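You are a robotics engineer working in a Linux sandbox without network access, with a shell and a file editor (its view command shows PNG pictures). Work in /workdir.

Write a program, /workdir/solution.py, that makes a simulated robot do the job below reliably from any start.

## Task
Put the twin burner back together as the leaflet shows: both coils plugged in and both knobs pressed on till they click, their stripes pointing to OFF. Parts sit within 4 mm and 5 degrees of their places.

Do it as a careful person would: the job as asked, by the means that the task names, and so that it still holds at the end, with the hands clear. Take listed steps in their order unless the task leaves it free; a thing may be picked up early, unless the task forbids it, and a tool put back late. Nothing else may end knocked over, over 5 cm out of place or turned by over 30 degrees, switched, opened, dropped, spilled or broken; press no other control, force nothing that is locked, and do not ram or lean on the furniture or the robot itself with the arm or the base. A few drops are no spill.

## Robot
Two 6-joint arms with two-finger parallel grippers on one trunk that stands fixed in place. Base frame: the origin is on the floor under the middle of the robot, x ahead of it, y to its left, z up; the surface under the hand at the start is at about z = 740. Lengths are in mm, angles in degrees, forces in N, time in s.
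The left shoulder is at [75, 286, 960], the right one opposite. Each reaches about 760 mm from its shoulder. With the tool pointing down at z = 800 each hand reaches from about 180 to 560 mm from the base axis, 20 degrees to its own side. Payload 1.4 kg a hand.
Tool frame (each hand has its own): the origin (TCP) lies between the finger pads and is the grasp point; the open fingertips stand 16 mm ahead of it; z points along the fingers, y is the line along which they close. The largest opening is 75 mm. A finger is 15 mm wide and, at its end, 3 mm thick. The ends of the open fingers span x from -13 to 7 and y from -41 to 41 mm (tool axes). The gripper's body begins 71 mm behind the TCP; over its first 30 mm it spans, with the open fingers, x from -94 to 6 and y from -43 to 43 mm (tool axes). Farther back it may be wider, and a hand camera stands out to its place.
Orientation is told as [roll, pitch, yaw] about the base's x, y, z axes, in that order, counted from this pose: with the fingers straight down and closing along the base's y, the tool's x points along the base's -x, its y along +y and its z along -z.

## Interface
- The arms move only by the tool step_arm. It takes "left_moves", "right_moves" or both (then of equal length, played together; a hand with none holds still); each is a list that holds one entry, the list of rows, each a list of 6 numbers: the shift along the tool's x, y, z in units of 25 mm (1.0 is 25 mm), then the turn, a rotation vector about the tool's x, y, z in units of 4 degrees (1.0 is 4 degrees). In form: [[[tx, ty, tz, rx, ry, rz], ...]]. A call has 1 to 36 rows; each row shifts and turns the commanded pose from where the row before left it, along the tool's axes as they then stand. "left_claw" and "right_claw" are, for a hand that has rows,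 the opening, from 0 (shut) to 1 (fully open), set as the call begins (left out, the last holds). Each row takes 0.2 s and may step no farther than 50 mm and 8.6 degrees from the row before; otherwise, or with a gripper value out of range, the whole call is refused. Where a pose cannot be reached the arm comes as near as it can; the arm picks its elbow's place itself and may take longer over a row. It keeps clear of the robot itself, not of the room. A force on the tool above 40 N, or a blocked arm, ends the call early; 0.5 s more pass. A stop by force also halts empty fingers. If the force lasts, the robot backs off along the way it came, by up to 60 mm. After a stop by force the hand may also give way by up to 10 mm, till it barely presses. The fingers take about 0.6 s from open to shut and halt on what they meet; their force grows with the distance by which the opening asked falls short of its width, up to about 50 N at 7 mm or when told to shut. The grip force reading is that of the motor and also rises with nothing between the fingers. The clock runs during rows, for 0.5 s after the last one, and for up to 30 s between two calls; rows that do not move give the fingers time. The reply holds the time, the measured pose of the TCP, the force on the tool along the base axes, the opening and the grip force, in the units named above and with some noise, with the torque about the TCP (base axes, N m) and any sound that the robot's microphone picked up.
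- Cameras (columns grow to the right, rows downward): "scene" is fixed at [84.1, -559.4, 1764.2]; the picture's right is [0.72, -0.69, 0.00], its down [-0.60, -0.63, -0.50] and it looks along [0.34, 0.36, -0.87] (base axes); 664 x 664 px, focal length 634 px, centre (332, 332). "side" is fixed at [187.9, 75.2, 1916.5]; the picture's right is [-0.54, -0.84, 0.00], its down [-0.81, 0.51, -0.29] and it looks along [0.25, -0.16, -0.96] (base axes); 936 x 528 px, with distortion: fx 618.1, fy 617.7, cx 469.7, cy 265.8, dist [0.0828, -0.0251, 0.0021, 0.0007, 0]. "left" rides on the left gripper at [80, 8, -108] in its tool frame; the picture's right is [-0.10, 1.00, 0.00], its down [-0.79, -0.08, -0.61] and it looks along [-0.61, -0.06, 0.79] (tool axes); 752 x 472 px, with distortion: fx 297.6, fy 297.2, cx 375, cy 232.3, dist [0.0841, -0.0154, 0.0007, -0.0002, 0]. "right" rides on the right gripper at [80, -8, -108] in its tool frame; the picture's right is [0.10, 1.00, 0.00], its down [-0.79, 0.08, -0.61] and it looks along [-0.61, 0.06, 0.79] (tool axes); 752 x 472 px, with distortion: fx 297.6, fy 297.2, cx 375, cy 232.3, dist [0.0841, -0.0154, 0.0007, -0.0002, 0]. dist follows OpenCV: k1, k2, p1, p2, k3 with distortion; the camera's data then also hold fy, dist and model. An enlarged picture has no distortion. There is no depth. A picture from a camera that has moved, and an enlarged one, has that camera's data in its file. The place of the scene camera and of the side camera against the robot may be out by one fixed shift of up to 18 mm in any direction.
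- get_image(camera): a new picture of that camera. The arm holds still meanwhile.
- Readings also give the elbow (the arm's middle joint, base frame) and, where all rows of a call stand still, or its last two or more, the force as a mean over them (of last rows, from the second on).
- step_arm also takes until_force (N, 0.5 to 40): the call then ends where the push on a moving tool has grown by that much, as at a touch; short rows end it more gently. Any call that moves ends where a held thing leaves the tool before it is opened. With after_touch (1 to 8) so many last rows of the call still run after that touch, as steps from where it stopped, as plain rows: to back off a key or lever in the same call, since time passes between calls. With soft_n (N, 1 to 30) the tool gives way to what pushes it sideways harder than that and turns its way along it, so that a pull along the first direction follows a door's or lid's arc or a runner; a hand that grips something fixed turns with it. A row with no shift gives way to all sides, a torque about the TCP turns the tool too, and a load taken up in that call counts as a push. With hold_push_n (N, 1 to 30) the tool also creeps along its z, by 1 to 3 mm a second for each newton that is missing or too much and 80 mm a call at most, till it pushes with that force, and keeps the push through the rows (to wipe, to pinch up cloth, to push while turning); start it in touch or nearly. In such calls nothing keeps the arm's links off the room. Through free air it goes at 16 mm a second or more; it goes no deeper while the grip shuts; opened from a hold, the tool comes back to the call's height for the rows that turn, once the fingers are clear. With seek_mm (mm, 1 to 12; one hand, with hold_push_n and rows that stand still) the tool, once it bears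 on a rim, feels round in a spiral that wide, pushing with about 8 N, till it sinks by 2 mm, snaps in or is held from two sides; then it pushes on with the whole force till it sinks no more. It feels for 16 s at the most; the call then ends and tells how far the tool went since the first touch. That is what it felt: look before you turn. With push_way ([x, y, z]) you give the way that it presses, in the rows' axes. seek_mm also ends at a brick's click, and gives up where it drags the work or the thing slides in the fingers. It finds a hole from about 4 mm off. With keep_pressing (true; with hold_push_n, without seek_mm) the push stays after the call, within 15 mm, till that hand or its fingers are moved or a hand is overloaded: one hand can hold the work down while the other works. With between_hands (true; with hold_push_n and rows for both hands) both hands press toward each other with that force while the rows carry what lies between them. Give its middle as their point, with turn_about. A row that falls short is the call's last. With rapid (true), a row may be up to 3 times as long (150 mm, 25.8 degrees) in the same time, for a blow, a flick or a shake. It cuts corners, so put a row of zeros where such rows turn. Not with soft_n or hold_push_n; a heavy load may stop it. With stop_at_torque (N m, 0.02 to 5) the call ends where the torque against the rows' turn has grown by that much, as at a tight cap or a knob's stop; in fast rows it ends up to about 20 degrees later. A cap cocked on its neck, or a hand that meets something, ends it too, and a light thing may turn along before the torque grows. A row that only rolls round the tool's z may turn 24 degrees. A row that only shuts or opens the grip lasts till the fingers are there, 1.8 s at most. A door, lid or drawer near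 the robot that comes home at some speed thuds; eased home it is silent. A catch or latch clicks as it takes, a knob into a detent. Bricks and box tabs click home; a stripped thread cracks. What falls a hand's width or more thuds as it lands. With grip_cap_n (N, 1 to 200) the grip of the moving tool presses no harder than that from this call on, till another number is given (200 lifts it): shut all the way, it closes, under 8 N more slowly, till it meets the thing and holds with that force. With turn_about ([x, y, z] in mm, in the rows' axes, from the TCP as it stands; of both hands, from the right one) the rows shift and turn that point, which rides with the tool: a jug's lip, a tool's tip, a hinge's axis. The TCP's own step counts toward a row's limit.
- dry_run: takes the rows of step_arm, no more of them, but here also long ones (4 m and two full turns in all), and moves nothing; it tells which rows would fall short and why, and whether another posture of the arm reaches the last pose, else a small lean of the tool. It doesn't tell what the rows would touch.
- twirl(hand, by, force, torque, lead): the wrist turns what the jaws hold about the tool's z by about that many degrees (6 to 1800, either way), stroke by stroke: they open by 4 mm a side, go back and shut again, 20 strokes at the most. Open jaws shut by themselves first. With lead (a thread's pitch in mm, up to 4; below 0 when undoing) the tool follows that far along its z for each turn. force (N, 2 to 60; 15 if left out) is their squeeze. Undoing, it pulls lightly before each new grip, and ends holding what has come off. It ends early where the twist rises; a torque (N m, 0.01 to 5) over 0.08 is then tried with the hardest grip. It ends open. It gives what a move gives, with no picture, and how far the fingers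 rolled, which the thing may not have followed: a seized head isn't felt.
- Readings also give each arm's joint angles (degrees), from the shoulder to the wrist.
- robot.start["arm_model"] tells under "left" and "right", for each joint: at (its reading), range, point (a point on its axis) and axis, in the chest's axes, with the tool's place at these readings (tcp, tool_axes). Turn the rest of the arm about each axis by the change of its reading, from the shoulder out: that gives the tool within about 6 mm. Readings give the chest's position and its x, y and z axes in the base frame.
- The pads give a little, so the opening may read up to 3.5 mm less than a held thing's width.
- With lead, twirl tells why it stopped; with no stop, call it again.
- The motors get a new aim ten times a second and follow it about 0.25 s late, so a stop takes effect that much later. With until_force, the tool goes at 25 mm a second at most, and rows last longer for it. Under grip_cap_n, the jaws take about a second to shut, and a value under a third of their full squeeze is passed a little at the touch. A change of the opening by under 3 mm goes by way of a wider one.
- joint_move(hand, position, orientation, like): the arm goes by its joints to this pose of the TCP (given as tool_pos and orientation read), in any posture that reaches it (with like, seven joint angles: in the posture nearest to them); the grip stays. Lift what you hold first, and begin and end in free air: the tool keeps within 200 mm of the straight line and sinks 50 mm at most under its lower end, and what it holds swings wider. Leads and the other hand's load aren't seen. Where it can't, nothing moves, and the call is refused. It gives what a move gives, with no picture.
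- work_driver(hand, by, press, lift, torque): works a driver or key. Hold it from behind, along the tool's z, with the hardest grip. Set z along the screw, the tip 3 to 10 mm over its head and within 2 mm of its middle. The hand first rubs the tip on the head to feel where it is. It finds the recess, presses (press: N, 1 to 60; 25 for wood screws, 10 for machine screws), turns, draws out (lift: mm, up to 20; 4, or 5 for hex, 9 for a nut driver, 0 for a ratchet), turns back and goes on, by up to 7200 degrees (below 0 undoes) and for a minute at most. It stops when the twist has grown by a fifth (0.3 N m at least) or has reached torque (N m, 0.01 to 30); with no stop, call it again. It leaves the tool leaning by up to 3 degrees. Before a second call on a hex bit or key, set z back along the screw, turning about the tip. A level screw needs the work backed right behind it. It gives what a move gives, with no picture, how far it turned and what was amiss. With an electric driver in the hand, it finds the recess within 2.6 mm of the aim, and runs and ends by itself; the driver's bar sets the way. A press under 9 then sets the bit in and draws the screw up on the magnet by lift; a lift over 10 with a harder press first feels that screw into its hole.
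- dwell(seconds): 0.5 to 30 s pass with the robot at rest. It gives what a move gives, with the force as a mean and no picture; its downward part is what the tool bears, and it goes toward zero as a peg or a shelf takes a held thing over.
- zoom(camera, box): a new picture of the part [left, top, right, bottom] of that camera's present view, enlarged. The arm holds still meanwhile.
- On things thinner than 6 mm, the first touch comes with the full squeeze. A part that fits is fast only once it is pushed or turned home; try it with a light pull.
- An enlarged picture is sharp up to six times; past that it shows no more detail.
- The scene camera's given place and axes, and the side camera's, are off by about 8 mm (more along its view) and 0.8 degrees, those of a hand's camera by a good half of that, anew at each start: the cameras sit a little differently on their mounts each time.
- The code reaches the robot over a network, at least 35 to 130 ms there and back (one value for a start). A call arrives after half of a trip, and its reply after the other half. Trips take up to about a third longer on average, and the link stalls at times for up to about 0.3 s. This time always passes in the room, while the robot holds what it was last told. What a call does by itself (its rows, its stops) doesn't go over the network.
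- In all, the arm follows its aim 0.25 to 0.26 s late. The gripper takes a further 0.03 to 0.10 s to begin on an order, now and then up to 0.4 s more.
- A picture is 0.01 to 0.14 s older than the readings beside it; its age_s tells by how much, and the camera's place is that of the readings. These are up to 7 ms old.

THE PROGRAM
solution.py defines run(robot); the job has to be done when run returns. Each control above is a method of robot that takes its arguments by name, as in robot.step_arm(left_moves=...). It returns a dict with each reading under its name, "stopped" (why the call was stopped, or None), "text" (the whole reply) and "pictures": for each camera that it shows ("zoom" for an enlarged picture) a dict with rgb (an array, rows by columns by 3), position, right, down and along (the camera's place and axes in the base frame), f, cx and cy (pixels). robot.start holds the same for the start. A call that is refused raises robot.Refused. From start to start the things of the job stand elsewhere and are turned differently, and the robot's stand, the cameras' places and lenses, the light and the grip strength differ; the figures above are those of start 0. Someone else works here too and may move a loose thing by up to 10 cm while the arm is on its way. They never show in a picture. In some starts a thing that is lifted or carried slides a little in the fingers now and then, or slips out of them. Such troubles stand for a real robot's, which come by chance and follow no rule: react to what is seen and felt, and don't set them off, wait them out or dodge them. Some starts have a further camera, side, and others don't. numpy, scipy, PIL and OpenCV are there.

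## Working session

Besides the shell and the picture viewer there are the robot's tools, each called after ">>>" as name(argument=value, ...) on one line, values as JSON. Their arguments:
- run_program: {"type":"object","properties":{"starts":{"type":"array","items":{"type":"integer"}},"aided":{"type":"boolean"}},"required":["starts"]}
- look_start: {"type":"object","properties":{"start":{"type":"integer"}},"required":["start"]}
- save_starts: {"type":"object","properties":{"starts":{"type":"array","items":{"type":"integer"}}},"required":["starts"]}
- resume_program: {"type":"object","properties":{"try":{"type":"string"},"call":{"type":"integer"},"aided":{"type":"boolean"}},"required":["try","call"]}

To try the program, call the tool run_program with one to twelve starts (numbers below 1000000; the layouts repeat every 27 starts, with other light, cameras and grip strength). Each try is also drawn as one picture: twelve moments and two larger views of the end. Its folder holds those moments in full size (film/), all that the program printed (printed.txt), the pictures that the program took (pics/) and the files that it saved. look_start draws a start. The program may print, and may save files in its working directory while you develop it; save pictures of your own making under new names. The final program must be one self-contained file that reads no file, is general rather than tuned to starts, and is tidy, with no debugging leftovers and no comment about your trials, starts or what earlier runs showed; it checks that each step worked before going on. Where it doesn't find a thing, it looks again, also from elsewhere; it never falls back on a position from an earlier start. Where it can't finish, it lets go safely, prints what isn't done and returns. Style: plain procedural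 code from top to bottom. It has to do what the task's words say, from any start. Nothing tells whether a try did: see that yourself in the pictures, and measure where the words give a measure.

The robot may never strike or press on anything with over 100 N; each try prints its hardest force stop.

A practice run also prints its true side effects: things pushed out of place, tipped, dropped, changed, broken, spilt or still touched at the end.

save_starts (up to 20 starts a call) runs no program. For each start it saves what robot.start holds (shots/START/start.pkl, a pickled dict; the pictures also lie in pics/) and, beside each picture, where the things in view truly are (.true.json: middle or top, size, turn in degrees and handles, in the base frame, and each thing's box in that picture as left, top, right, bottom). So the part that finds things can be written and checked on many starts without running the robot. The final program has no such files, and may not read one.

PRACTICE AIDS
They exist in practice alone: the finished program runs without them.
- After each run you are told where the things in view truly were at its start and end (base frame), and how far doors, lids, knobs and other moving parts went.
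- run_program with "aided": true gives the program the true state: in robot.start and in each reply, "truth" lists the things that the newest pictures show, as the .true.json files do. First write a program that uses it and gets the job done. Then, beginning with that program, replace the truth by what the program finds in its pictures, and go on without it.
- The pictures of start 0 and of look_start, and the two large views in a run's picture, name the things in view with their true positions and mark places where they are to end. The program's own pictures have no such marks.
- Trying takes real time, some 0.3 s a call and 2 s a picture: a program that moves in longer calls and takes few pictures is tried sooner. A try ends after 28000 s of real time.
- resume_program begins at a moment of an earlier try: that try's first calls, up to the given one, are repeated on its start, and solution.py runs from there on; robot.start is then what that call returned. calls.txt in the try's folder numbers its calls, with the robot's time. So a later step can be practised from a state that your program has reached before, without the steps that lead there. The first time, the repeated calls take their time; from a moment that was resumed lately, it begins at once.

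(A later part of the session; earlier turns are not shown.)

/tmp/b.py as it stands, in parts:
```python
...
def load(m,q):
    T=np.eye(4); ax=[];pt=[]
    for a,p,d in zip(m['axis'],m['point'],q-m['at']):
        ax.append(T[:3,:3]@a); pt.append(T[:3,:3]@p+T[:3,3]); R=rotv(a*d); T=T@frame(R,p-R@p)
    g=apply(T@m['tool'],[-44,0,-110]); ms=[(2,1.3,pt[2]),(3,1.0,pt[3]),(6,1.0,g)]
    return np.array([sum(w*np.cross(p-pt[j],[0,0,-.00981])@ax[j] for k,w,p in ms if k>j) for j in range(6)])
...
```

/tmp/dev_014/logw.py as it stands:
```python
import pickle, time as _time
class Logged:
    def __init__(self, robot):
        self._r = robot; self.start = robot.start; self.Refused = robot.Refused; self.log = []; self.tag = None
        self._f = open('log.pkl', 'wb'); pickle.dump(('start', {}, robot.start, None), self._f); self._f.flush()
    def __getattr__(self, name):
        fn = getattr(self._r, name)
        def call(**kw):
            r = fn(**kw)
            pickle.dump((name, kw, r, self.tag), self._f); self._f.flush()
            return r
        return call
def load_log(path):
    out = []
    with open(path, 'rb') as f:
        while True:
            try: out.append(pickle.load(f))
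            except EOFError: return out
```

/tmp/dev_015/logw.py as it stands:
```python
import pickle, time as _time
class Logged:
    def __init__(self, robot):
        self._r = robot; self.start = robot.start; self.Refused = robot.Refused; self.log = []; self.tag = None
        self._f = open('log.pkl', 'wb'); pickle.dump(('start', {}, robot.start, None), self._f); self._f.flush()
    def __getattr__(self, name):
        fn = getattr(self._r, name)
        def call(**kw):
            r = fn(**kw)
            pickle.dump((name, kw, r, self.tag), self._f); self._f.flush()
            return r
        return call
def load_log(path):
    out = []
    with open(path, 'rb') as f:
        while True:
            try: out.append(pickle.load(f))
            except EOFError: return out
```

```bash
cd /workdir/dev; ./py tl.py 017_start1 330 470 | cut -c1-220 | grep -v "^ *[0-9]* *FIT" | head -150
```

```text
331     {'right_claw': 0.18666666666666668} w 13.9 F [5.3, 2.02, -2.93]  []
332 524 play glide r [698.4 -98.3 799.5] err [ 2.1  0.6 -0.9  0.1 -0.4  0. ]
333 526 play glide r [695.6 -99.6 856.2] err [ 2.9  0.5  2.7  0.3 -0.8  0. ]
334 530 play swing r [ 291.  -401.5  960.8] err [ 1.  -1.5  0.8  0.1  0.1 -0.2]
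335     {'left_claw': 0.0} w 0.2 F [-10.79, 7.77, -4.17]  []
335 535 play swing l [488.3  17.9 943.9] err [-1.3  0.8 -1.1 -0.1  0.4 -0.2]
336   view 112 l f298
337   view 113 l f1497
337     fit measure 0.99 95 [738.5 -75.4 742.7] yaw -178.9 tilt 1.3 d [ 8.  -3.6 -6.6  0.6  1.2  1.1]
337     fit measure 0.77 72 [738.7 -75.5 742.5] yaw 1.0 tilt 1.2 d [ 8.1 -3.9 -6.8  0.5  1.1  1. ]
337     fit measure 0.99 95 [739.  -75.6 742.3] yaw -178.6 tilt 1.0 d [  8.4  -4.5  -6.5   0.5   0.9 -13.6]
338   view 114 l f1518
338     fit measure 1.00 94 [ 483.4 -433.7  742.6] yaw 33.0 tilt 0.8 d [  2.  -13.4  -6.9   0.7   0.3   3. ]
338     fit measure 1.00 94 [ 483.3 -432.3  743.3] yaw 34.3 tilt 1.1 d [  1.5 -11.8  -7.    1.1   0.3 -10.7]
338     fit measure 0.79 74 [ 483.4 -433.8  742.6] yaw -147.1 tilt 0.8 d [  2.  -13.6  -7.    0.8   0.3   2.9]
339 542 play swing l [289.  402.  959.7] err [-1.   2.  -0.3  0.6  0.6 -0.1]
340     {'right_claw': 0.32} w 24.0 F [-13.5, 2.6, -2.2]  []
340 545 play swing r [ 480.3 -433.9  851.3] err [-1.1  1.5 -2.2  0.3  0.2 -0.7]
341     {'right_claw': 0.32} w 24.0 F [0.75, -0.69, 3.17]  []
341 546 play glide r [ 478.3 -434.7  811.4] err [-3.1  0.7 -2.2 -0.1  0.9  0. ]
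342   view 115 r f1109
342     fit measure 0.92 80 [ 487.5 -434.   747.2] yaw 32.5 tilt 0.9 d [-0.8 -0.8  1.5 -1.5  0.1 -0.5]
343 549 play glide r [ 483.2 -435.   788.2] err [-2.4  0.  -1.  -0.1  0.7 -0.1]
344   view 116 r f1498
344     fit measure 0.85 68 [ 487.7 -434.2  746.8] yaw 32.8 tilt 1.0 d [ 0.2 -0.1 -0.4 -0.   0.2  0.3]
345 550 play settle r [ 486.1 -434.8  787.6] err [ 0.2  0.1 -0.1 -0.1 -0.   0. ]
346 552 play glide r [ 484.9 -435.5  776. ] err [-1.  -0.4  3.2 -0.1  0.2  0.1]
347 553 play settle r [ 485.1 -434.7  775.5] err [-0.8  0.3  2.7  0.1  0.4  0.1]
348 554 play settle r [ 485.1 -434.7  775.4] err [-0.7  0.2  2.6  0.1  0.4  0.1]
349 556 play settle r [ 485.1 -434.7  775.4] err [-0.7  0.2  2.6  0.1  0.4  0.1]
350   view 117 r f1393
350     fit measure 0.80 60 [ 487.9 -433.4  746.3] yaw 33.0 tilt 0.7 d [ 0.2  0.8 -0.5  0.3 -0.2  0.2]
350 MSG pick off knob [-0.9 -0.3  3.1 -0.1  0.4  0.4] q [-12.7  57.6  66.8  55.8  91.1 -46.2]
351     {'grip_cap_n': 200, 'right_claw': 0.0} w 11.0 F [0.8, -0.38, 7.04]  []
352 559 play glide r [ 484.2 -433.2  793.3] err [-1.3  0.7 -1.6  0.3  0.3  0.2]
353   view 118 r f1316
353     fit measure 0.90 62 [ 487.6 -432.2  763.1] yaw 33.2 tilt 0.0 d [ 0.7 -0.5 -0.7  0.4 -0.7  0.1]
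353 MSG hold knob 0.9 1.3 [-0.3 -0.8  0.6  0.1 -0.8 -0.1] w 10.9
354 561 play glide r [ 487.5 -433.4  862.9] err [ 3.3 -0.1 -0.4  0.1 -0.5 -0.1]
355 565 play swing r [ 268.5 -126.4  890.2] err [ 0.1  0.1  1.5  0.4 -0.1  0. ]
356   view 119 r f298
356     fit measure 0.82 84 [ 271.7 -127.6  860.4] yaw -2.9 tilt 0.9 d [ 0.1 -0.1  0.1 -0.9 -0.2 -1. ]
356 MSG hold knob 0.8 1.4 [-0.1 -0.1 -0.1  0.9 -0.3  1. ] w 10.9
356     fit track_base 0.62 58 [363.1 -97.  796.8] yaw -1.9 tilt 0.1 d [ 2.1  2.6 -0.8  0.1 -0.  -0.1]
357 567 play glide r [ 271.8 -125.2  875.9] err [ 1.4 -0.8  1.2  0.  -0.2 -0.3]
358 568 play settle r [ 270.5 -124.9  873.8] err [-0.1 -0.4 -0.8 -0.1  0.1  0.3]
359   view 120 r f298
360   view 121 r f919
360     fit measure 0.90 93 [ 272.7 -125.6  844.4] yaw -1.2 tilt 1.1 d [-0.4  0.1  0.7  0.6  0.5  0.6]
360 MSG hold knob 0.9 1.3 [ 0.4  0.1 -0.7 -0.6  0.6 -0.6] w 10.9
360     fit track_base 0.89 75 [365.4 -97.3 798.2] yaw -1.9 tilt 0.0 d [ 2.3 -0.3  1.4  0.2 -0.1  0. ]
360 MSG off [-2.7 -0.  45.6  0.6  1.1  0.8] miss 2.8
361 572 play glide r [ 273.1 -124.   845.7] err [ 0.4  0.7  1.5  0.2 -0.1  0.1]
362 573 play settle r [ 272.9 -124.9  844.7] err [ 0.2 -0.4  0.3 -0.  -0.3 -0. ]
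363   view 122 r f298
364   view 123 r f756
364     fit measure 0.93 95 [ 275.8 -125.8  815.1] yaw -1.5 tilt 0.3 d [ 0.1  0.1 -0.2  0.2  0.   0.1]
364 MSG hold knob 0.9 0.4 [-0.1  0.1  0.2 -0.2  0.  -0.1] w 10.9
364     fit track_base 0.84 67 [364.9 -96.5 798.7] yaw -1.7 tilt 0.2 d [-0.5  0.8  0.5  0.  -0.2  0.2]
364 MSG off [ 0.8 -0.7 16.1  0.2  0.1  0.4] miss 1.1
364 MSG push [ 0.8 -0.7 16.1  0.2  0.1  0.4] trail [ 0.3  1.2  0.9 -1.2  0.8 -0.7] [0.3 0.1 3.5]
365 MSG push [ 1.4 -0.8 13.3 -0.1 -0.   0.2] trail [ 0.6  0.9  1.3 -1.6  0.8  1.2] [ 1.1 -1.1  3.6]
366 MSG push [-1.1  0.5  9.7  0.2 -0.  -0.3] trail [ 0.5  1.2  0.9 -1.3 -0.4  0.7] [ 0.9 -0.8  3.8]
367 MSG push [ 0.3 -1.2  5.7 -0.2  0.1 -0.3] trail [ 0.1  1.1  0.4 -1.5  0.9 -0.8] [-1.3 -0.4  3. ]
368 MSG push [-1.1  0.4  2.8 -0.1  0.2  0.2] trail [ 0.4  1.2  1.1 -1.9 -0.5 -0.8] [ 0.9 -0.5  4.7]
369     {} w 10.9 F [0.62, 0.42, 8.12]  ['heard: snap']
369 MSG pushed knob [-0.1 -1.2  1.6 -0.1  0.1 -0.2] True 5
371     {'right_claw': 0.35866666666666663} w 27.1 F [-0.26, 0.38, -0.92]  []
372 584 play glide r [ 271.3 -125.2  867.9] err [-0.3 -0.   1.4 -0.  -0.   0.1]
373     {'right_claw': 0.0} w 0.0 F [-6.98, -6.86, -1.42]  []
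373 587 play swing r [295.3 -98.1 893.8] err [ 0.4 -1.1  0.2 -0.2 -0.1 -0.1]
374   view 124 r f298
374     fit track_base 0.86 125 [363.2 -96.5 797.8] yaw -1.5 tilt 0.2 d [-1.7 -0.1 -0.8  0.2  0.2  0.3]
375   view 125 r f1120
375     fit find_laid 0.91 73 [ 273.9 -125.7  799.9] yaw -0.8 tilt 0.3 d [ 0.1 -0.2  1.2  0.   0.2  0.6]
375 MSG inspect knob -1 0.9 [ 0.1 -0.2  1.2  0.   0.2  0.6]
375 STATE n7 [363.19 -96.52 797.81] -1.461038664987678
376 591 play swing r [ 289.5 -402.   959.3] err [-0.5 -2.  -0.7 -0.5  0.3 -0. ]
377     {'left_claw': 0.0} w 0.2 F [-14.07, 9.68, -5.39]  []
377 595 play swing l [487.   19.4 944.2] err [-2.5  0.4 -0.7 -0.   0.7  0. ]
378   view 126 l f298
379   view 127 l f1498
379     fit measure 1.00 96 [738.4 -75.7 742.4] yaw -178.7 tilt 1.3 d [ 8.5 -3.8 -6.9  0.5  1.1  1.3]
379     fit measure 0.78 73 [738.5 -75.8 742.3] yaw 1.1 tilt 1.2 d [ 8.4 -4.1 -7.   0.5  1.1  1.1]
379     fit measure 1.00 96 [738.7 -75.9 742.1] yaw -178.5 tilt 1.0 d [  8.7  -4.6  -6.7   0.4   0.9 -13.5]
380   view 128 l f1535
380     fit measure 0.45 43 [ 568.2 -645.7  749.3] yaw -16.4 tilt 3.1 d [ 0.6 -2.2 -0.3 -3.1 -0.1 -1.4]
380     fit measure 0.32 30 [ 566.4 -642.   748.5] yaw 11.2 tilt 6.5 d [-0.7  0.7  0.3  1.   6.4 -4. ]
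380     fit measure 0.45 43 [ 568.3 -646.3  749.2] yaw -14.4 tilt 3.4 d [  0.9  -2.9  -0.1  -3.4  -0.3 -14.4]
380     fit measure 0.34 32 [ 566.9 -643.2  747.7] yaw 26.8 tilt 6.7 d [-0.4 -1.  -0.3  2.4  6.3 -3.4]
380     fit measure 0.37 35 [ 566.9 -644.4  748.1] yaw 43.9 tilt 8.0 d [-0.4 -1.6 -0.5 -0.2  8.  -1.3]
380     fit measure 0.47 45 [ 567.8 -644.7  749.6] yaw -18.9 tilt 2.7 d [ 0.5 -0.8  0.  -2.6  0.6 11.1]
380     fit measure 0.42 40 [ 566.3 -641.2  747.4] yaw -137.3 tilt 8.0 d [-0.9  1.  -0.5  5.9  5.4 -2.3]
380     fit measure 0.37 36 [ 568.4 -640.3  747.6] yaw -120.9 tilt 5.5 d [ 0.7  1.2 -0.3  5.4  1.3 -0.8]
380     fit measure 0.42 41 [ 566.2 -642.2  748.3] yaw 63.7 tilt 7.5 d [-1.4  0.3 -0.3  2.1  7.2  3.6]
380     fit measure 0.33 34 [ 566.9 -641.6  746.9] yaw 79.2 tilt 5.1 d [-0.4 -0.3 -0.4  5.1 -0.1  4.3]
380     fit measure 0.45 42 [ 568.  -645.2  749.6] yaw 162.7 tilt 3.3 d [ 0.6 -1.8  0.3 -3.3  0.1 -2.3]
380     fit measure 0.40 38 [ 565.6 -642.   748.9] yaw -168.8 tilt 8.2 d [-1.8 -0.1  0.9  0.2  8.2 -4. ]
381   view 129 l f1518
381     fit measure 0.41 40 [ 657.5 -652.5  749.2] yaw -25.6 tilt 3.9 d [ 0.6 -0.1 -0.1  1.9 -3.5  4.5]
381     fit measure 0.40 37 [ 654.3 -655.4  750. ] yaw -177.4 tilt 5.0 d [-0.2  0.2  0.8 -5.   0.2  2.6]
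381     fit measure 0.39 37 [ 654.1 -654.9  749.7] yaw 31.1 tilt 3.7 d [-0.8  0.6  0.1  2.4  2.8  1.1]
381     fit measure 0.34 32 [ 654.6 -654.   749.9] yaw 169.6 tilt 3.6 d [-1.1  0.9 -0.   2.8  2.2  4.6]
381     fit measure 0.38 37 [ 657.1 -651.2  749.6] yaw 147.1 tilt 2.0 d [-1.6 -0.2 -0.5  1.7 -1.  12.1]
381     fit measure 0.38 38 [ 658.3 -651.8  751.8] yaw -40.7 tilt 1.2 d [-0.6  0.5  0.3 -1.1 -0.4  4.3]
381     fit measure 0.38 36 [ 654.5 -655.8  749.5] yaw -146.6 tilt 3.6 d [ 0.  -0.1  0.3 -3.6  0.2  3.4]
381     fit measure 0.40 38 [ 654.7 -655.6  749.7] yaw -7.3 tilt 4.1 d [-0.9 -1.4  0.5 -3.9  1.1  7.7]
381     fit measure 0.42 40 [ 654.2 -655.1  749.6] yaw 33.9 tilt 3.3 d [ -0.5   0.7   0.1   2.2   2.5 -11.1]
381     fit measure 0.41 39 [ 654.3 -655.5  749.3] yaw -142.1 tilt 2.7 d [-0.3 -0.3  0.5 -2.6  0.8 -7. ]
381     fit measure 0.40 38 [ 654.2 -655.   749.9] yaw 10.6 tilt 3.0 d [-0.7  0.5  0.3  1.6  2.5 -4.4]
381     fit measure 0.39 37 [ 654.8 -655.9  749.8] yaw 0.8 tilt 4.7 d [ 0.5 -0.4  1.  -4.7 -0.7  0.8]
382 604 play swing l [289.1 402.9 959.4] err [-0.9  2.9 -0.6  0.6  0.5 -0. ]
383     {'right_claw': 0.0} w 0.0 F [-13.41, -5.88, -4.9]  []
383 608 play swing r [ 497.6 -114.7  945.2] err [-2.6  1.9 -1.8  0.1  0.8  0.4]
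384   view 130 r f298
385   view 131 r f1496
385     fit measure 0.99 97 [741.  -77.7 743.9] yaw -178.9 tilt 0.7 d [ 7.9  1.9 -6.5 -0.2  0.6  1.1]
385     fit measure 0.78 76 [741.1 -77.6 743.8] yaw 1.4 tilt 0.7 d [ 7.8  1.8 -6.8 -0.   0.7  1.4]
385     fit measure 1.00 98 [741.  -77.7 743.8] yaw -178.9 tilt 0.7 d [  8.2   1.7  -6.2  -0.3   0.6 -13.9]
386 613 play swing r [ 289.2 -402.6  959.8] err [-0.8 -2.6 -0.2 -0.5  0.2 -0.3]
387     {'left_claw': 0.0} w 0.2 F [-11.41, 1.31, -4.27]  []
387 616 play swing l [453.6 266.  967. ] err [-1.2  0.8 -0.4  0.   0.4  0.4]
388   view 132 l f298
389   view 133 l f1522
389     fit measure 0.05 5 [725.5 518.3 748.9] yaw 15.5 tilt 0.5 d [ 1.6  0.2  0.7 -0.4 -0.3  0.5]
389     fit measure 0.23 22 [713.9 518.5 737.1] yaw 179.9 tilt 3.1 d [ 0.7 -0.9  0.1 -3.1 -0.2 -0.1]
389     fit measure 0.09 8 [723.9 512.  749.2] yaw -11.2 tilt 1.2 d [-0.2  0.  -0.2  1.1 -0.5  3.8]
390   view 134 l f1514
390     fit measure 0.95 89 [737.  -75.6 741.8] yaw -178.8 tilt 1.5 d [ 9.2 -8.6 -7.7  1.3  0.7  1.2]
390     fit measure 0.64 61 [732.3 -71.  745.2] yaw -2.5 tilt 4.0 d [ 4.5 -4.3 -4.2  2.5  3.2 -2.6]
390     fit measure 0.95 89 [737.  -75.6 741.8] yaw -178.7 tilt 1.5 d [  8.9 -10.2  -7.7   1.2   0.8 -13.7]
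391 622 play swing l [288.6 400.2 960.4] err [-1.4  0.2  0.4  0.1  0.2 -0.2]
392     {'right_claw': 0.0} w 0.0 F [-12.2, 1.64, -4.25]  []
392 625 play swing r [ 468.6 -372.4  957.6] err [-0.1  1.  -1.8  0.3  0.6 -0.2]
393   view 135 r f298
394   view 136 r f1523
394     fit measure 0.26 25 [ 574.7 -672.5  753.5] yaw 108.1 tilt 2.9 d [ 1.8 -1.3 -1.3  2.9 -0.4  3.1]
394     fit measure 0.32 29 [ 574.7 -673.2  754.2] yaw 81.9 tilt 2.2 d [ 1.6 -1.9 -0.8 -2.1  0.7  6.9]
394     fit measure 0.33 31 [ 574.8 -673.1  754.3] yaw -102.9 tilt 2.4 d [ 1.2 -1.3 -1.3 -2.3  0.7  2.1]
394     fit measure 0.40 37 [ 574.3 -672.7  754.5] yaw 89.2 tilt 3.0 d [ 1.2 -1.2 -0.6 -1.6  2.5 -0.8]
394     fit measure 0.38 36 [ 574.3 -672.7  754.6] yaw -80.7 tilt 3.7 d [ 0.9 -1.1 -0.8 -2.3  2.8 -5.7]
394     fit measure 0.32 29 [ 573.2 -671.   756. ] yaw -90.6 tilt 2.7 d [-0.   0.3  0.8 -1.4  2.3 -0.6]
394     fit measure 0.29 26 [ 574.  -672.1  756.2] yaw 58.9 tilt 6.0 d [ 0.3 -0.8  0.4 -6.   0.9 -1. ]
394     fit measure 0.27 24 [ 574.  -672.1  756.1] yaw -120.2 tilt 5.5 d [ 0.4 -0.3  0.5 -5.4  1.1 -0.2]
394     fit measure 0.32 29 [ 574.9 -673.1  754.4] yaw 46.2 tilt 2.9 d [ 1.5 -1.3 -1.  -2.9 -0.2  1.2]
394     fit measure 0.31 28 [ 574.6 -673.   754.9] yaw -136.6 tilt 4.9 d [ 1.2 -1.5 -0.5 -4.5  1.8 -1.5]
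394     fit measure 0.31 30 [ 574.3 -672.6  754.5] yaw 120.9 tilt 4.3 d [ 0.8 -0.8 -1.1 -2.4  3.6  0.9]
394     fit measure 0.25 25 [ 574.4 -672.5  754.2] yaw -57.5 tilt 1.2 d [ 1.  -1.  -1.3  0.   1.2  2.5]
395   view 137 r f1526
395     fit measure 0.91 86 [737.1 -77.7 745. ] yaw -178.1 tilt 1.5 d [ 5.5  3.9 -4.6 -1.1  1.   1.9]
```

```bash
cd /workdir/dev; cat tl.py; cat feas.py; ls /workdir/shots | head -50
```

```text
from T import *
run=sys.argv[1]; a=int(sys.argv[2]) if len(sys.argv)>2 else 0; b=int(sys.argv[3]) if len(sys.argv)>3 else 9999
for tag,d in log(run):
    if not a<=d['call']<=b: continue
    if tag=='play':
        print(d['call'],'%.0f'%d['t'],'play',d['by'],d['hand'][0],d['tool'][:3,3].round(1),'err',gap(d['goal'],d['tool']).round(1))
    elif tag=='call' and d['name']!='get_image' and d['name']!='zoom':
        r=d['reply']; h='left' if 'left_moves' in d['kw'] else 'right'
        ex={k:v for k,v in d['kw'].items() if 'moves' not in k}
        import re
        s=re.findall(r'(?im)^.*(?:heard).*$',r['text'])
        if ex or r['stopped'] or s or 'F' in sys.argv: print(d['call'],'   ',ex,'w',r.get(h+'_width'),'F',r.get(h+'_mean force',r.get(h+'_ft_force')),(r['stopped'] or '')[:70],s)
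    elif tag=='view': print(d['call'],'  view',d['view']['id'],d['hand'][0],'f%.0f'%d['view']['f'][0])
    elif tag=='fit' and d['by'] not in ('<listcomp>','discover_base','measure_mount'):
        r=d['result']; print(d['call'],'    fit',d['by'],'%.2f %d'%(r['share'],r['count']),r['pose'][:3,3].round(1),'yaw %.1f tilt %.1f'%(yaw_of(r['pose']),tilt_of(r['pose'])),'d',gap(d['guess'],r['pose']).round(1))
    elif tag=='state': print(d['call'],'STATE',d['name'],d['cell']['base'][:3,3],yaw_of(d['cell']['base']))
    elif tag=='msg': print(d['call'],'MSG',d['text'])
from T import *
class R: pass
def lean_of(T): return np.degrees(np.arccos(-T[2,2]))
for s in range(20):
    r=R(); r.start=pickle.load(open(f'/workdir/shots/{s}/start.pkl','rb')); tr={}
    for f in glob.glob(f'/workdir/shots/{s}/pics/*.true.json'):
        j=json.load(open(f))
        for t in (j if isinstance(j,list) else j['things']): tr[t['name'],tuple(t['centre'])]=t
    tr=list(tr.values()); b=[t for t in tr if t['name']=='twin burner base'][0]
    arms=make_arms(r); t0=time.time()
    cell=dict(arms=arms,done={('bowl',k):frame(p=[0,100.8*k,-19.5]) for k in (1,-1)},clutter=[],base=frame(spin(b['yaw']+90),[b['centre'][0]+1,b['centre'][1],DECK]),vacant=[np.r_[P[:2,3],BOARD]+45*AHEAD for P in true_poses(tr,'bowl')]+[np.r_[P[:2,3],BOARD]-45*AHEAD for P in true_poses(tr,'ring')])
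    out='%2d %s'%(s,b['centre'][:2])
    for kind in sys.argv[1:]:
        for P in true_poses(tr,kind):
            side=1 if P[1,3]>b['centre'][1] else -1; txt=' | %s(%d,%d)'%(kind[0],*P[:2,3])
            c=choose_grip(cell,kind,P,kind,seats_for(cell,kind),dict(coil=55,knob=42).get(kind,np.inf))
            if not c and kind=='knob': c=choose_grip(cell,kind,P,'skirt',rests_for(cell['vacant'])); txt+=' sk'
            if c:
                arm,g,seat=c; txt+=' %s tw%.0f l%.0f e%.0f/%.0f'%(arm['hand'][0],wrap(yaw_of(P@g)-180-bearing(arm,P[:3,3])),lean_of(g),np.degrees(posture(arm,P@g)[2]),np.degrees(posture(arm,seat@g)[2]))
                if 'sk' in txt: txt+=' r%.0f'%wrap(yaw_of(seat)-bearing(arm,seat[:3,3]))
            else: txt+=' NONE r%.0f'%min(distance(a,P[:3,3]) for a in arms)
            out+=txt
    print(out,'%.1fs'%(time.time()-t0))
0
1
10
11
12
13
14
15
16
17
18
19
2
3
4
5
6
7
8
9
```

```bash
cd /workdir/dev; ./py tl.py 017_start1 285 334 | grep -v "fit measure 0.[0-6]" | cut -c1-200; echo ......; ./py tl.py 017_start1 396 470 | grep -v "fit measure 0.[0-6]" | cut -c1-200 | head -90
```

```text
286     {'right_claw': 0.548} w 40.9 F [-1.64, 0.23, -1.75]  []
287 436 play glide r [ 346.8 -199.7  861.8] err [-3.7 -0.9 -0.6 -0.3  0.6  0.2]
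288     {'right_claw': 0.0} w 0.0 F [-7.56, -1.68, -4.13]  []
288 438 play swing r [ 330.4 -201.  1001. ] err [-0.1 -0.7 -0.4  0.1  0.5 -0. ]
289   view 98 r f298
289     fit track_base 0.76 167 [361.1 -99.6 797.7] yaw -1.9 tilt 0.2 d [-3.7  0.  -0.4  0.1  0.2  0.4]
290   view 99 r f622
290     fit find_laid 0.54 206 [ 355.  -201.1  807.2] yaw -2.1 tilt 1.4 d [-0.8  0.2  0.2 -0.5 -1.2 -0.2]
290 MSG inspect coil -1 0.5 [-2.7 -0.9  0.2 -0.4 -1.3 -0.2]
290 STATE n6 [361.06 -99.6  797.68] -1.8749869558284964
291 441 play swing r [ 288.3 -400.   959.6] err [-1.7  0.  -0.4 -0.2  0.7 -0.1]
292     {'left_claw': 0.0} w 0.2 F [-13.85, 9.91, -5.36]  []
292 446 play swing l [487.4  17.3 943. ] err [-2.3  0.2 -2.   0.1  0.5 -0. ]
293   view 100 l f298
294   view 101 l f1498
294     fit measure 0.98 91 [724.  -72.2 743.5] yaw -159.0 tilt 0.7 d [ 6.8 -2.9 -5.8  0.7  0.   6. ]
294     fit measure 0.98 91 [724.  -72.2 743.4] yaw -158.9 tilt 0.7 d [ 7.2 -3.2 -5.1  0.7  0.1 -8.9]
294     fit measure 0.73 69 [723.8 -72.1 743.5] yaw 20.7 tilt 1.1 d [ 6.6 -3.2 -5.6  1.   0.5  5.7]
295 452 play swing l [288.4 401.3 958.4] err [-1.6  1.3 -1.6  0.5  0.7 -0.2]
296     {'right_claw': 0.0} w 0.0 F [-8.7, 5.93, -2.5]  []
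296 454 play swing r [ 329.7 -479.8  922.2] err [-0.8 -0.1 -0.7  0.5  0.3  0.1]
297   view 102 r f298
297 MSG spot skirt 12 [ 317.  -481.7  748. ] [ 317.  -481.7  748. ]
298     {'right_claw': 0.6933333333333334} w 52.4 F [-14.7, -5.0, 1.2]  []
298 459 play swing r [685.3 -81.5 851. ] err [-2.2  3.4 -2.5  0.3  0.3  0.6]
299     {'right_claw': 0.6933333333333334} w 52.4 F [-1.24, 0.26, 3.69]  []
299 461 play glide r [688.1 -85.3 800.3] err [-0.9 -0.9 -2.8  0.   0.3 -0. ]
300   view 103 r f1502
300     fit measure 0.80 84 [725.8 -80.9 741.6] yaw -160.2 tilt 1.1 d [-1.2 -0.6  0.6 -1.4  0.8 -1.2]
301 464 play glide r [698.1 -89.8 766.9] err [-3.2 -1.  -3.5 -0.2  0.7 -0.1]
302   view 104 r f1497
302     fit measure 0.75 82 [726.3 -80.3 741.6] yaw -160.1 tilt 1.9 d [ 0.4  0.5  0.  -0.4  0.8  0.2]
303 466 play glide r [702.7 -88.2 759.1] err [ 4.5  1.2  5.   0.4 -1.   0. ]
304 468 play glide r [703.9 -89.3 761. ] err [ 5.8  0.1  8.3  0.4 -1.4 -0.1]
305   view 105 r f1496
305 MSG pick off skirt [-15.7  -7.    3.    1.1  -3.3   0.8] q [18.8 82.  30.9 17.2 91.1  0.3]
306     {'grip_cap_n': 7, 'right_claw': 0.0} w 0.2 F [10.82, 4.33, -3.35]  []
306 MSG FAIL knob the fingers missed the knob
309     {'right_claw': 0.18933333333333333} w 13.9 F [-3.58, -0.96, 0.22]  []
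310 480 play glide r [693.4 -94.2 794.9] err [ 2.2 -1.  -0.4 -0.1 -0.3 -0.2]
311 481 play glide r [688.8 -96.4 860.3] err [ 3.   0.3  6.8  0.3 -0.9 -0. ]
312 485 play swing r [ 291.5 -399.9  959.7] err [ 1.5  0.1 -0.3  0.1  0.1 -0. ]
313     {'left_claw': 0.0} w 0.2 F [-14.27, 9.81, -5.45]  []
313 490 play swing l [486.9  17.4 943.7] err [-2.8  0.3 -1.3 -0.1  0.7  0.1]
314   view 106 l f298
315   view 107 l f1482
315     fit measure 0.97 90 [733.1 -77.  743.1] yaw -172.3 tilt 1.4 d [ 7.4 -3.6 -5.9  0.7  1.2 -7.3]
315     fit measure 0.96 89 [733.  -77.  743.3] yaw -172.4 tilt 1.5 d [ 7.3 -3.2 -6.   0.9  1.3  7.5]
315     fit measure 0.76 72 [733.4 -77.2 742.9] yaw 7.7 tilt 1.4 d [ 7.5 -4.  -6.1  0.8  1.1  7.6]
316 498 play swing l [288.9 402.1 959.6] err [-1.1  2.1 -0.4  0.6  0.5 -0. ]
317     {'right_claw': 0.0} w 0.0 F [-8.11, 5.72, -2.23]  []
317 500 play swing r [ 328.5 -479.8  921.8] err [-1.9 -0.1 -1.1  0.4  0.6 -0.2]
318   view 108 r f298
318 MSG spot pinch 8 [ 317.  -481.7  748. ] [ 317.  -481.7  748. ]
319     {'right_claw': 0.6666666666666666} w 49.9 F [-12.5, -3.8, 2.1]  []
319 505 play swing r [699.4 -87.5 852.9] err [ 0.   3.7 -0.6  0.2 -0.1  0.4]
320     {'right_claw': 0.6666666666666666} w 49.9 F [0.28, 0.45, 3.3]  []
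320 506 play glide r [702.2 -91.2 806.7] err [ 0.  -0.9 -5.6 -0.1 -0.1 -0.1]
321   view 109 r f1505
321     fit measure 0.85 85 [735.3 -83.5 740.4] yaw -172.7 tilt 2.2 d [-1.1 -0.9  0.5 -1.9  0.7 -0.3]
322 509 play glide r [708.8 -93.7 776.1] err [-2.5 -0.1 -2.8 -0.3  0.8  0.2]
323   view 110 r f1489
323     fit measure 0.79 81 [735.8 -83.3 741.7] yaw -172.5 tilt 2.4 d [0.5 0.2 1.3 0.1 0.3 0.2]
324 511 play glide r [710.5 -93.6 769.8] err [ 1.5  0.8  3.6  0.3 -0.2  0. ]
325 512 play settle r [712.4 -93.9 770.9] err [ 3.7  0.5  4.5  0.6 -0.9 -0. ]
326 514 play settle r [709.1 -94.8 765.4] err [-0.1 -0.3 -1.   0.1  0.  -0. ]
327   view 111 r f1497
327 MSG pick off pinch [-17.3  -7.5  -2.9   1.4  -0.8   0.5] q [16.  81.5 32.1 15.2 80.2 -7.3]
328     {'grip_cap_n': 7, 'right_claw': 0.0} w 0.0 F [3.44, 1.57, -3.33]  []
328 MSG FAIL knob the fingers missed the knob
331     {'right_claw': 0.18666666666666668} w 13.9 F [5.3, 2.02, -2.93]  []
332 524 play glide r [698.4 -98.3 799.5] err [ 2.1  0.6 -0.9  0.1 -0.4  0. ]
333 526 play glide r [695.6 -99.6 856.2] err [ 2.9  0.5  2.7  0.3 -0.8  0. ]
334 530 play swing r [ 291.  -401.5  960.8] err [ 1.  -1.5  0.8  0.1  0.1 -0.2]
......
396     {'right_claw': 0.0} w 0.0 F [9.17, -5.43, 0.14]  []
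396 631 play swing r [ 329.4 -480.2  920.6] err [-1.1 -0.5 -2.2  0.3  0.3 -0.3]
397   view 138 r f298
397 MSG spot pinch 8 [ 317.  -481.7  748. ] [ 317.  -481.7  748. ]
398     {'right_claw': 0.6666666666666666} w 50.1 F [-18.1, -4.9, 1.0]  []
398 636 play swing r [702.8 -87.8 850.6] err [-1.5  2.9 -2.9  0.1  0.5  0.3]
399     {'right_claw': 0.6666666666666666} w 50.1 F [-0.14, 0.84, 3.42]  []
399 637 play glide r [705.2 -91.9 808.1] err [-0.5 -1.6 -5.9 -0.2  0.4  0.1]
400   view 139 r f1505
400     fit measure 0.81 81 [740.4 -81.6 741.4] yaw -179.5 tilt 2.1 d [ 0.7  0.5 -0.3  0.1  0.8 -1.4]
401 640 play glide r [713.3 -93.8 777.9] err [-2.6 -2.2 -1.6 -0.3  0.6 -0.1]
402   view 140 r f1490
402     fit measure 0.70 71 [741.6 -80.9 741. ] yaw -179.9 tilt 1.7 d [ 1.2  0.7 -0.4  0.1 -0.3 -0.4]
403 641 play settle r [723.6 -88.8 788. ] err [ 6.9  2.3 14.   0.6 -1.9  0.2]
404 642 play settle r [717.5 -90.6 773.4] err [ 0.7  0.4 -1.3  0.2 -0.3  0.1]
405 644 play glide r [716.  -90.2 766. ] err [-0.9  0.7  0.9 -0.2  0.2 -0.1]
406   view 141 r f1498
406     fit measure 0.76 78 [741.6 -76.1 741. ] yaw 179.8 tilt 1.3 d [ 2.   1.3 -0.1  0.3 -0.3 -0.3]
406 MSG pick off pinch [-13.2  -8.    1.   -0.5   0.5   0.3] q [16.7 81.8 32.9 11.4 82.4 -6. ]
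407     {'grip_cap_n': 7, 'right_claw': 0.0} w 11.6 F [-10.94, -3.67, 2.86]  []
408 652 play glide r [710.7 -92.1 784.9] err [ 1.9  0.6  0.8  0.1 -0.5  0. ]
409   view 142 r f1490
409     fit measure 0.76 50 [739.9 -78.1 760.7] yaw 178.3 tilt 0.8 d [ 3.3 -0.4  1.  -0.3 -1.3 -1.3]
409 MSG hold knob 0.8 4.0 [-2.5 -1.9  1.6  1.5 -1.1  0.1] w 11.6
410 653 play glide r [707.6 -92.9 861.3] err [ 2.6  1.   3.9  0.1 -0.4  0. ]
411 659 play swing r [ 327.  -452.8  858.8] err [ 0.2 -1.6  1.4  0.1  0.6  0.1]
412 660 play glide r [ 327.5 -449.9  815.6] err [ 0.6  1.3 -1.3  0.5 -0.1 -0.2]
413 662 play glide r [ 327.2 -451.9  783.3] err [ 0.4 -0.7  1.4 -0.3  0.1  0.2]
414 664 play settle r [ 327.4 -450.3  778.4] err [ 0.4  0.8 -0.5  0.3 -0.   0.2]
415 665 play glide r [ 326.9 -453.   776. ] err [ 0.1 -1.8  3.7 -0.8  0.2  0.2]
416     {'right_claw': 0.3413333333333334} w 25.6 F [-1.16, -0.56, 0.47]  []
417 669 play glide r [ 326.1 -452.7  812. ] err [-0.1  0.3  0.5 -0.1 -0.1  0. ]
418 670 play glide r [ 327.3 -452.5  853.2] err [ 1.2  0.2 -0.3 -0.1 -0.5 -0. ]
419     {'right_claw': 0.0} w 0.1 F [-8.74, 6.64, -1.14]  []
419 676 play swing r [ 343.  -489.   882.2] err [-0.3 -0.2  0.3  0.3  0.2  0.1]
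420   view 143 r f1456
420     fit measure 0.92 71 [ 314.  -482.6  748.9] yaw 75.3 tilt 0.7 d [-0.1 -0.   1.8 -0.7  0.2  0.3]
420     fit measure 0.76 60 [ 313.9 -482.7  748.7] yaw 81.8 tilt 1.7 d [-0.3  0.   1.5 -0.6  1.6 -8.3]
421     {'right_claw': 0.32} w 24.0 F [6.7, -4.3, -0.3]  []
421 681 play swing r [ 311.  -483.9  853.6] err [-2.5  0.8  0.1  0.   0.6 -0.5]
422     {'right_claw': 0.32} w 24.0 F [0.91, 0.89, 3.51]  []
422 683 play glide r [ 310.4 -485.   819.5] err [-3.  -0.3 -0.3  0.3  0.5 -0. ]
423   view 144 r f1113
423     fit measure 0.84 75 [ 318.1 -481.   749.5] yaw 75.1 tilt 0.7 d [ 0.1  0.5 -0.7  0.3 -0.8 -0.1]
424 685 play glide r [ 315.  -482.9  791. ] err [-2.2  0.2 -0.5  0.3  0.2 -0.3]
425   view 145 r f1480
425     fit measure 0.79 69 [ 319.3 -479.3  749.2] yaw 75.7 tilt 1.1 d [ 1.2  1.6 -0.3 -0.6  0.2  0.5]
426 686 play settle r [ 316.1 -480.5  788.4] err [-2.4  0.9 -0.9  0.3  0.5  0.1]
427 688 play settle r [ 319.4 -481.2  788.5] err [ 1.1  0.5 -0.  -0.1 -0.1  0.2]
428 689 play glide r [ 318.2 -480.6  778.5] err [-0.3  0.7  3.2  0.3  0.3  0. ]
429 691 play settle r [ 318.3 -480.5  778.3] err [-0.2  0.1  2.8  0.1  0.8 -0. ]
430 692 play settle r [ 317.6 -481.3  778. ] err [-0.9 -0.6  2.5  0.2  0.8 -0.2]
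431 693 play settle r [ 317.8 -481.2  778. ] err [-0.3  0.3  2.6 -0.   0.8 -0.1]
432   view 146 r f1408
432     fit measure 0.84 65 [ 318.8 -481.7  749. ] yaw 76.0 tilt 1.3 d [-0.5 -2.4 -0.2 -0.3  0.1  0.3]
432 MSG pick off knob [-0.2  2.4  2.9 -0.3  0.3 -0.2] q [ -26.1   25.   126.5   28.2   91.7 -102. ]
433     {'grip_cap_n': 200, 'right_claw': 0.0} w 11.0 F [1.48, 0.83, 11.33]  []
434 697 play glide r [ 318.5 -482.1  797.5] err [ 1.  -0.3 -0.1  0.1  0.   0.2]
435   view 147 r f1293
435     fit measure 0.83 58 [ 319.7 -482.8  767. ] yaw 75.9 tilt 0.7 d [ 0.3  0.2 -1.1  1.  -0.3 -0.3]
435 MSG hold knob 0.8 1.5 [-0.3 -0.2  1.1  0.  -1.   0.3] w 11.0
436 698 play glide r [ 322.3 -483.8  864.3] err [ 3.8 -1.7  0.6 -0.4 -0.7 -0.1]
437 702 play swing r [273.6 -62.1 887.9] err [-1.8  0.2 -1.1 -0.1  0.3  0.3]
438   view 148 r f298
438     fit measure 0.84 87 [273.2 -62.7 857.6] yaw -1.9 tilt 0.9 d [-0.1  0.3 -0.   0.3  0.6 -0.6]
438 MSG hold knob 0.8 1.0 [ 0.1  0.3  0.  -0.3  0.6  0.6] w 11.0
438     fit track_base 0.73 78 [362.3 -98.5 798. ] yaw -1.8 tilt 0.3 d [-0.9 -2.   0.2 -0.1  0.2 -0.3]
439 704 play glide r [274.5 -63.9 876.3] err [-0.2 -0.1 -0.2 -0.2 -0.  -0.1]
440   view 149 r f298
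441   view 150 r f908
441     fit measure 0.89 93 [274.5 -64.8 846.1] yaw -1.9 tilt 0.5 d [-0.  -0.3  0.2 -0.4 -0.3  0.1]
441 MSG hold knob 0.9 0.6 [ 0.  -0.3 -0.2  0.4 -0.3 -0.1] w 11.0
441     fit track_base 0.76 65 [364. -98. 798.] yaw -1.7 tilt 0.1 d [ 1.7  0.5  0.  -0.  -0.2  0.1]
441 MSG off [-1.7 -0.9 47.4 -0.5 -0.1 -0.1] miss 1.9
442 708 play glide r [276.2 -64.1 844.7] err [-0.  -0.9 -0.3 -0.1  0.  -0.2]
443 710 play settle r [276.2 -64.  844.4] err [-0.  -0.5 -0.3  0.1  0.1 -0.1]
444 711 play settle r [276.  -63.8 845.3] err [-0.  -0.4 -0.8 -0.2  0.  -0.2]
445   view 151 r f298
446   view 152 r f768
446     fit measure 0.91 96 [275.9 -64.5 815.2] yaw -2.5 tilt 0.3 d [ 0.  -0.   0.  -0.1  0.1 -0. ]
446 MSG hold knob 0.9 0.1 [-0.  -0.  -0.   0.1  0.1  0.1] w 11.0
446     fit track_base 0.66 42 [364.5 -97.4 799.4] yaw -1.9 tilt 0.3 d [ 0.5  0.6  1.3  0.1 -0.  -0.2]
446 MSG off [-1.  -1.4 15.  -0.   0.2 -0.5] miss 1.7
447 712 play settle r [276.8 -63.  845.2] err [-0.2 -0.1  0.1  0.1  0.1 -0. ]
448   view 153 r f298
449   view 154 r f760
449     fit measure 0.94 99 [276.5 -63.1 815.2] yaw -2.5 tilt 0.6 d [-0.1  0.   0.3  0.1 -0.   0. ]
449 MSG hold knob 0.9 0.3 [ 0.1  0.  -0.3 -0.1 -0.  -0. ] w 11.0
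449     fit track_base 0.67 47 [364.9 -97.5 799.2] yaw -1.9 tilt 0.4 d [ 0.4 -0.1 -0.2  0.1 -0.  -0. ]
449 MSG off [-0.6 -0.4 15.3  0.3  0.1 -0.5] miss 0.8
```

```bash
cd /workdir/dev; cat > /tmp/dist.py <<'E'
from T import *
for s in sorted(map(int,os.listdir('/workdir/shots'))):
    st=pickle.load(open(f'/workdir/shots/{s}/start.pkl','rb')); tr={}
    for f in glob.glob(f'/workdir/shots/{s}/pics/*.true.json'):
        j=json.load(open(f))
        for t in (j if isinstance(j,list) else j['things']): tr[t['name'],tuple(t['centre'])]=t
    out='%2d'%s
    for (n,c),t in tr.items():
        if 'knob' in n or 'coil' in n or 'base' in n:
            d=min(np.hypot(c[0]-75,c[1]-k*286) for k in (1,-1))
            out+=' | %s %s d%.0f'%(n[:5],c,d)
    print(out)
E
cp /tmp/dist.py dist.py; ./py dist.py; rm dist.py
```

```text
Traceback (most recent call last):
  File "/workdir/dev/dist.py", line 2, in <module>
    for s in sorted(map(int,os.listdir('/workdir/shots'))):
                            ^^
NameError: name 'os' is not defined. Did you forget to import 'os'?
```

>>> save_starts(starts=[28,55,82])

```text
shots/28: start.pkl, pics/000_scene.true.json, pics/000_right.true.json, pics/000_left.true.json, pics/000_side.true.json
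shots/55: start.pkl, pics/000_scene.true.json, pics/000_right.true.json, pics/000_left.true.json, pics/000_side.true.json
shots/82: start.pkl, pics/000_scene.true.json, pics/000_right.true.json, pics/000_left.true.json, pics/000_side.true.json
```

```bash
cd /workdir/dev; (echo "import os"; cat /tmp/dist.py) > dist.py; ./py dist.py | cut -c1-260; rm dist.py
```

```text
 0 | twin  (357.0, -40.0, 775.0) d374 | heati (596.0, 87.0, 755.0) d558 | heat  (556.0, -43.0, 759.0) d539 | heati (596.0, -167.0, 755.0) d534 | heat  (645.0, -40.0, 759.0) d621
 1 | twin  (364.0, -96.0, 775.0) d346 | heati (646.0, 37.0, 755.0) d623 | heat  (490.0, -432.0, 759.0) d440 | heati (646.0, -217.0, 755.0) d575 | heat  (728.0, -72.0, 759.0) d687
 2 | twin  (357.0, 10.0, 775.0) d395 | heati (596.0, 137.0, 755.0) d542 | heat  (565.0, 29.0, 759.0) d553 | heati (596.0, -117.0, 755.0) d548 | heat  (671.0, 34.0, 759.0) d647
 3 | twin  (357.0, 60.0, 775.0) d361 | heati (596.0, 187.0, 755.0) d530 | heat  (545.0, 74.0, 759.0) d516 | heati (596.0, -67.0, 755.0) d565 | heat  (598.0, 45.0, 759.0) d576
 4 | twin  (357.0, 60.0, 775.0) d361 | heati (596.0, 187.0, 755.0) d530 | heat  (538.0, 58.0, 759.0) d516 | heati (596.0, -67.0, 755.0) d565 | heat  (671.0, -205.0, 751.0) d601
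 5 | twin  (357.0, 60.0, 775.0) d361 | heati (596.0, 187.0, 755.0) d530 | heat  (560.0, 69.0, 759.0) d531 | heati (596.0, -67.0, 755.0) d565 | heat  (667.0, 74.0, 759.0) d629
 6 | twin  (307.0, -40.0, 775.0) d338 | heati (546.0, 87.0, 755.0) d511 | heat  (491.0, -52.0, 759.0) d477 | heati (546.0, -167.0, 755.0) d486 | heat  (546.0, -47.0, 759.0) d528
 7 | twin  (357.0, -90.0, 775.0) d343 | heati (596.0, 37.0, 755.0) d577 | heat  (528.0, -76.0, 759.0) d499 | heati (596.0, -217.0, 755.0) d526 | heat  (593.0, -104.0, 759.0) d549
 8 | twin  (357.0, -40.0, 775.0) d374 | heati (596.0, 87.0, 755.0) d558 | heat  (574.0, -59.0, 759.0) d548 | heati (596.0, -167.0, 755.0) d534 | heat  (677.0, -30.0, 759.0) d654
 9 | twin  (357.0, 10.0, 775.0) d395 | heati (596.0, 137.0, 755.0) d542 | heat  (603.0, 22.0, 759.0) d590 | heati (596.0, -117.0, 755.0) d548 | heat  (688.0, 7.0, 759.0) d674
10 | twin  (357.0, 60.0, 775.0) d361 | heati (596.0, 187.0, 755.0) d530 | heat  (602.0, 76.0, 759.0) d567 | heati (596.0, -67.0, 755.0) d565 | heat  (620.0, -234.0, 757.0) d547
11 | twin  (307.0, 60.0, 775.0) d324 | heati (546.0, 187.0, 755.0) d481 | heat  (603.0, -223.0, 751.0) d532 | heati (546.0, -67.0, 755.0) d519 | heat  (595.0, 60.0, 759.0) d567
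12 | twin  (357.0, 60.0, 775.0) d361 | heati (596.0, 187.0, 755.0) d530 | heat  (560.0, 66.0, 759.0) d533 | heati (596.0, -67.0, 755.0) d565 | heat  (667.0, 46.0, 759.0) d639
13 | twin  (357.0, -40.0, 775.0) d374 | heati (596.0, 87.0, 755.0) d558 | heat  (519.0, -40.0, 759.0) d508 | heati (596.0, -167.0, 755.0) d534 | heat  (594.0, -66.0, 759.0) d564
14 | twin  (357.0, -40.0, 775.0) d374 | heati (596.0, 87.0, 755.0) d558 | heat  (562.0, -16.0, 759.0) d557 | heati (596.0, -167.0, 755.0) d534 | heat  (678.0, -50.0, 759.0) d648
15 | twin  (357.0, -40.0, 775.0) d374 | heati (596.0, 87.0, 755.0) d558 | heat  (573.0, -25.0, 759.0) d562 | heati (596.0, -167.0, 755.0) d534 | heat  (672.0, -30.0, 759.0) d650
16 | twin  (357.0, 60.0, 775.0) d361 | heati (596.0, 187.0, 755.0) d530 | heat  (668.0, 46.0, 759.0) d640 | heati (596.0, -67.0, 755.0) d565 | heat  (404.0, -202.0, 759.0) d340
17 | twin  (357.0, -40.0, 775.0) d374 | heati (596.0, 87.0, 755.0) d558 | heat  (542.0, -51.0, 759.0) d523 | heati (596.0, -167.0, 755.0) d534 | heat  (659.0, -63.0, 759.0) d625
18 | twin  (307.0, -90.0, 775.0) d304 | heati (546.0, 37.0, 755.0) d533 | heat  (525.0, -90.0, 759.0) d491 | heati (546.0, -217.0, 755.0) d476 | heat  (589.0, -109.0, 759.0) d544
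19 | twin  (357.0, -40.0, 775.0) d374 | heati (596.0, 87.0, 755.0) d558 | heat  (586.0, -62.0, 759.0) d558 | heati (596.0, -167.0, 755.0) d534 | heat  (409.0, 196.0, 759.0) d346
28 | twin  (364.0, -96.0, 775.0) d346 | heati (646.0, 37.0, 755.0) d623 | heat  (490.0, -431.0, 759.0) d440 | heati (646.0, -217.0, 755.0) d575 | heat  (728.0, -72.0, 759.0) d687
55 | twin  (364.0, -96.0, 775.0) d346 | heati (646.0, 37.0, 755.0) d623 | heat  (490.0, -431.0, 759.0) d440 | heati (646.0, -217.0, 755.0) d575 | heat  (728.0, -72.0, 759.0) d687
82 | twin  (364.0, -96.0, 775.0) d346 | heati (646.0, 37.0, 755.0) d623 | heat  (490.0, -432.0, 759.0) d440 | heati (646.0, -217.0, 755.0) d575 | heat  (728.0, -72.0, 759.0) d687
```

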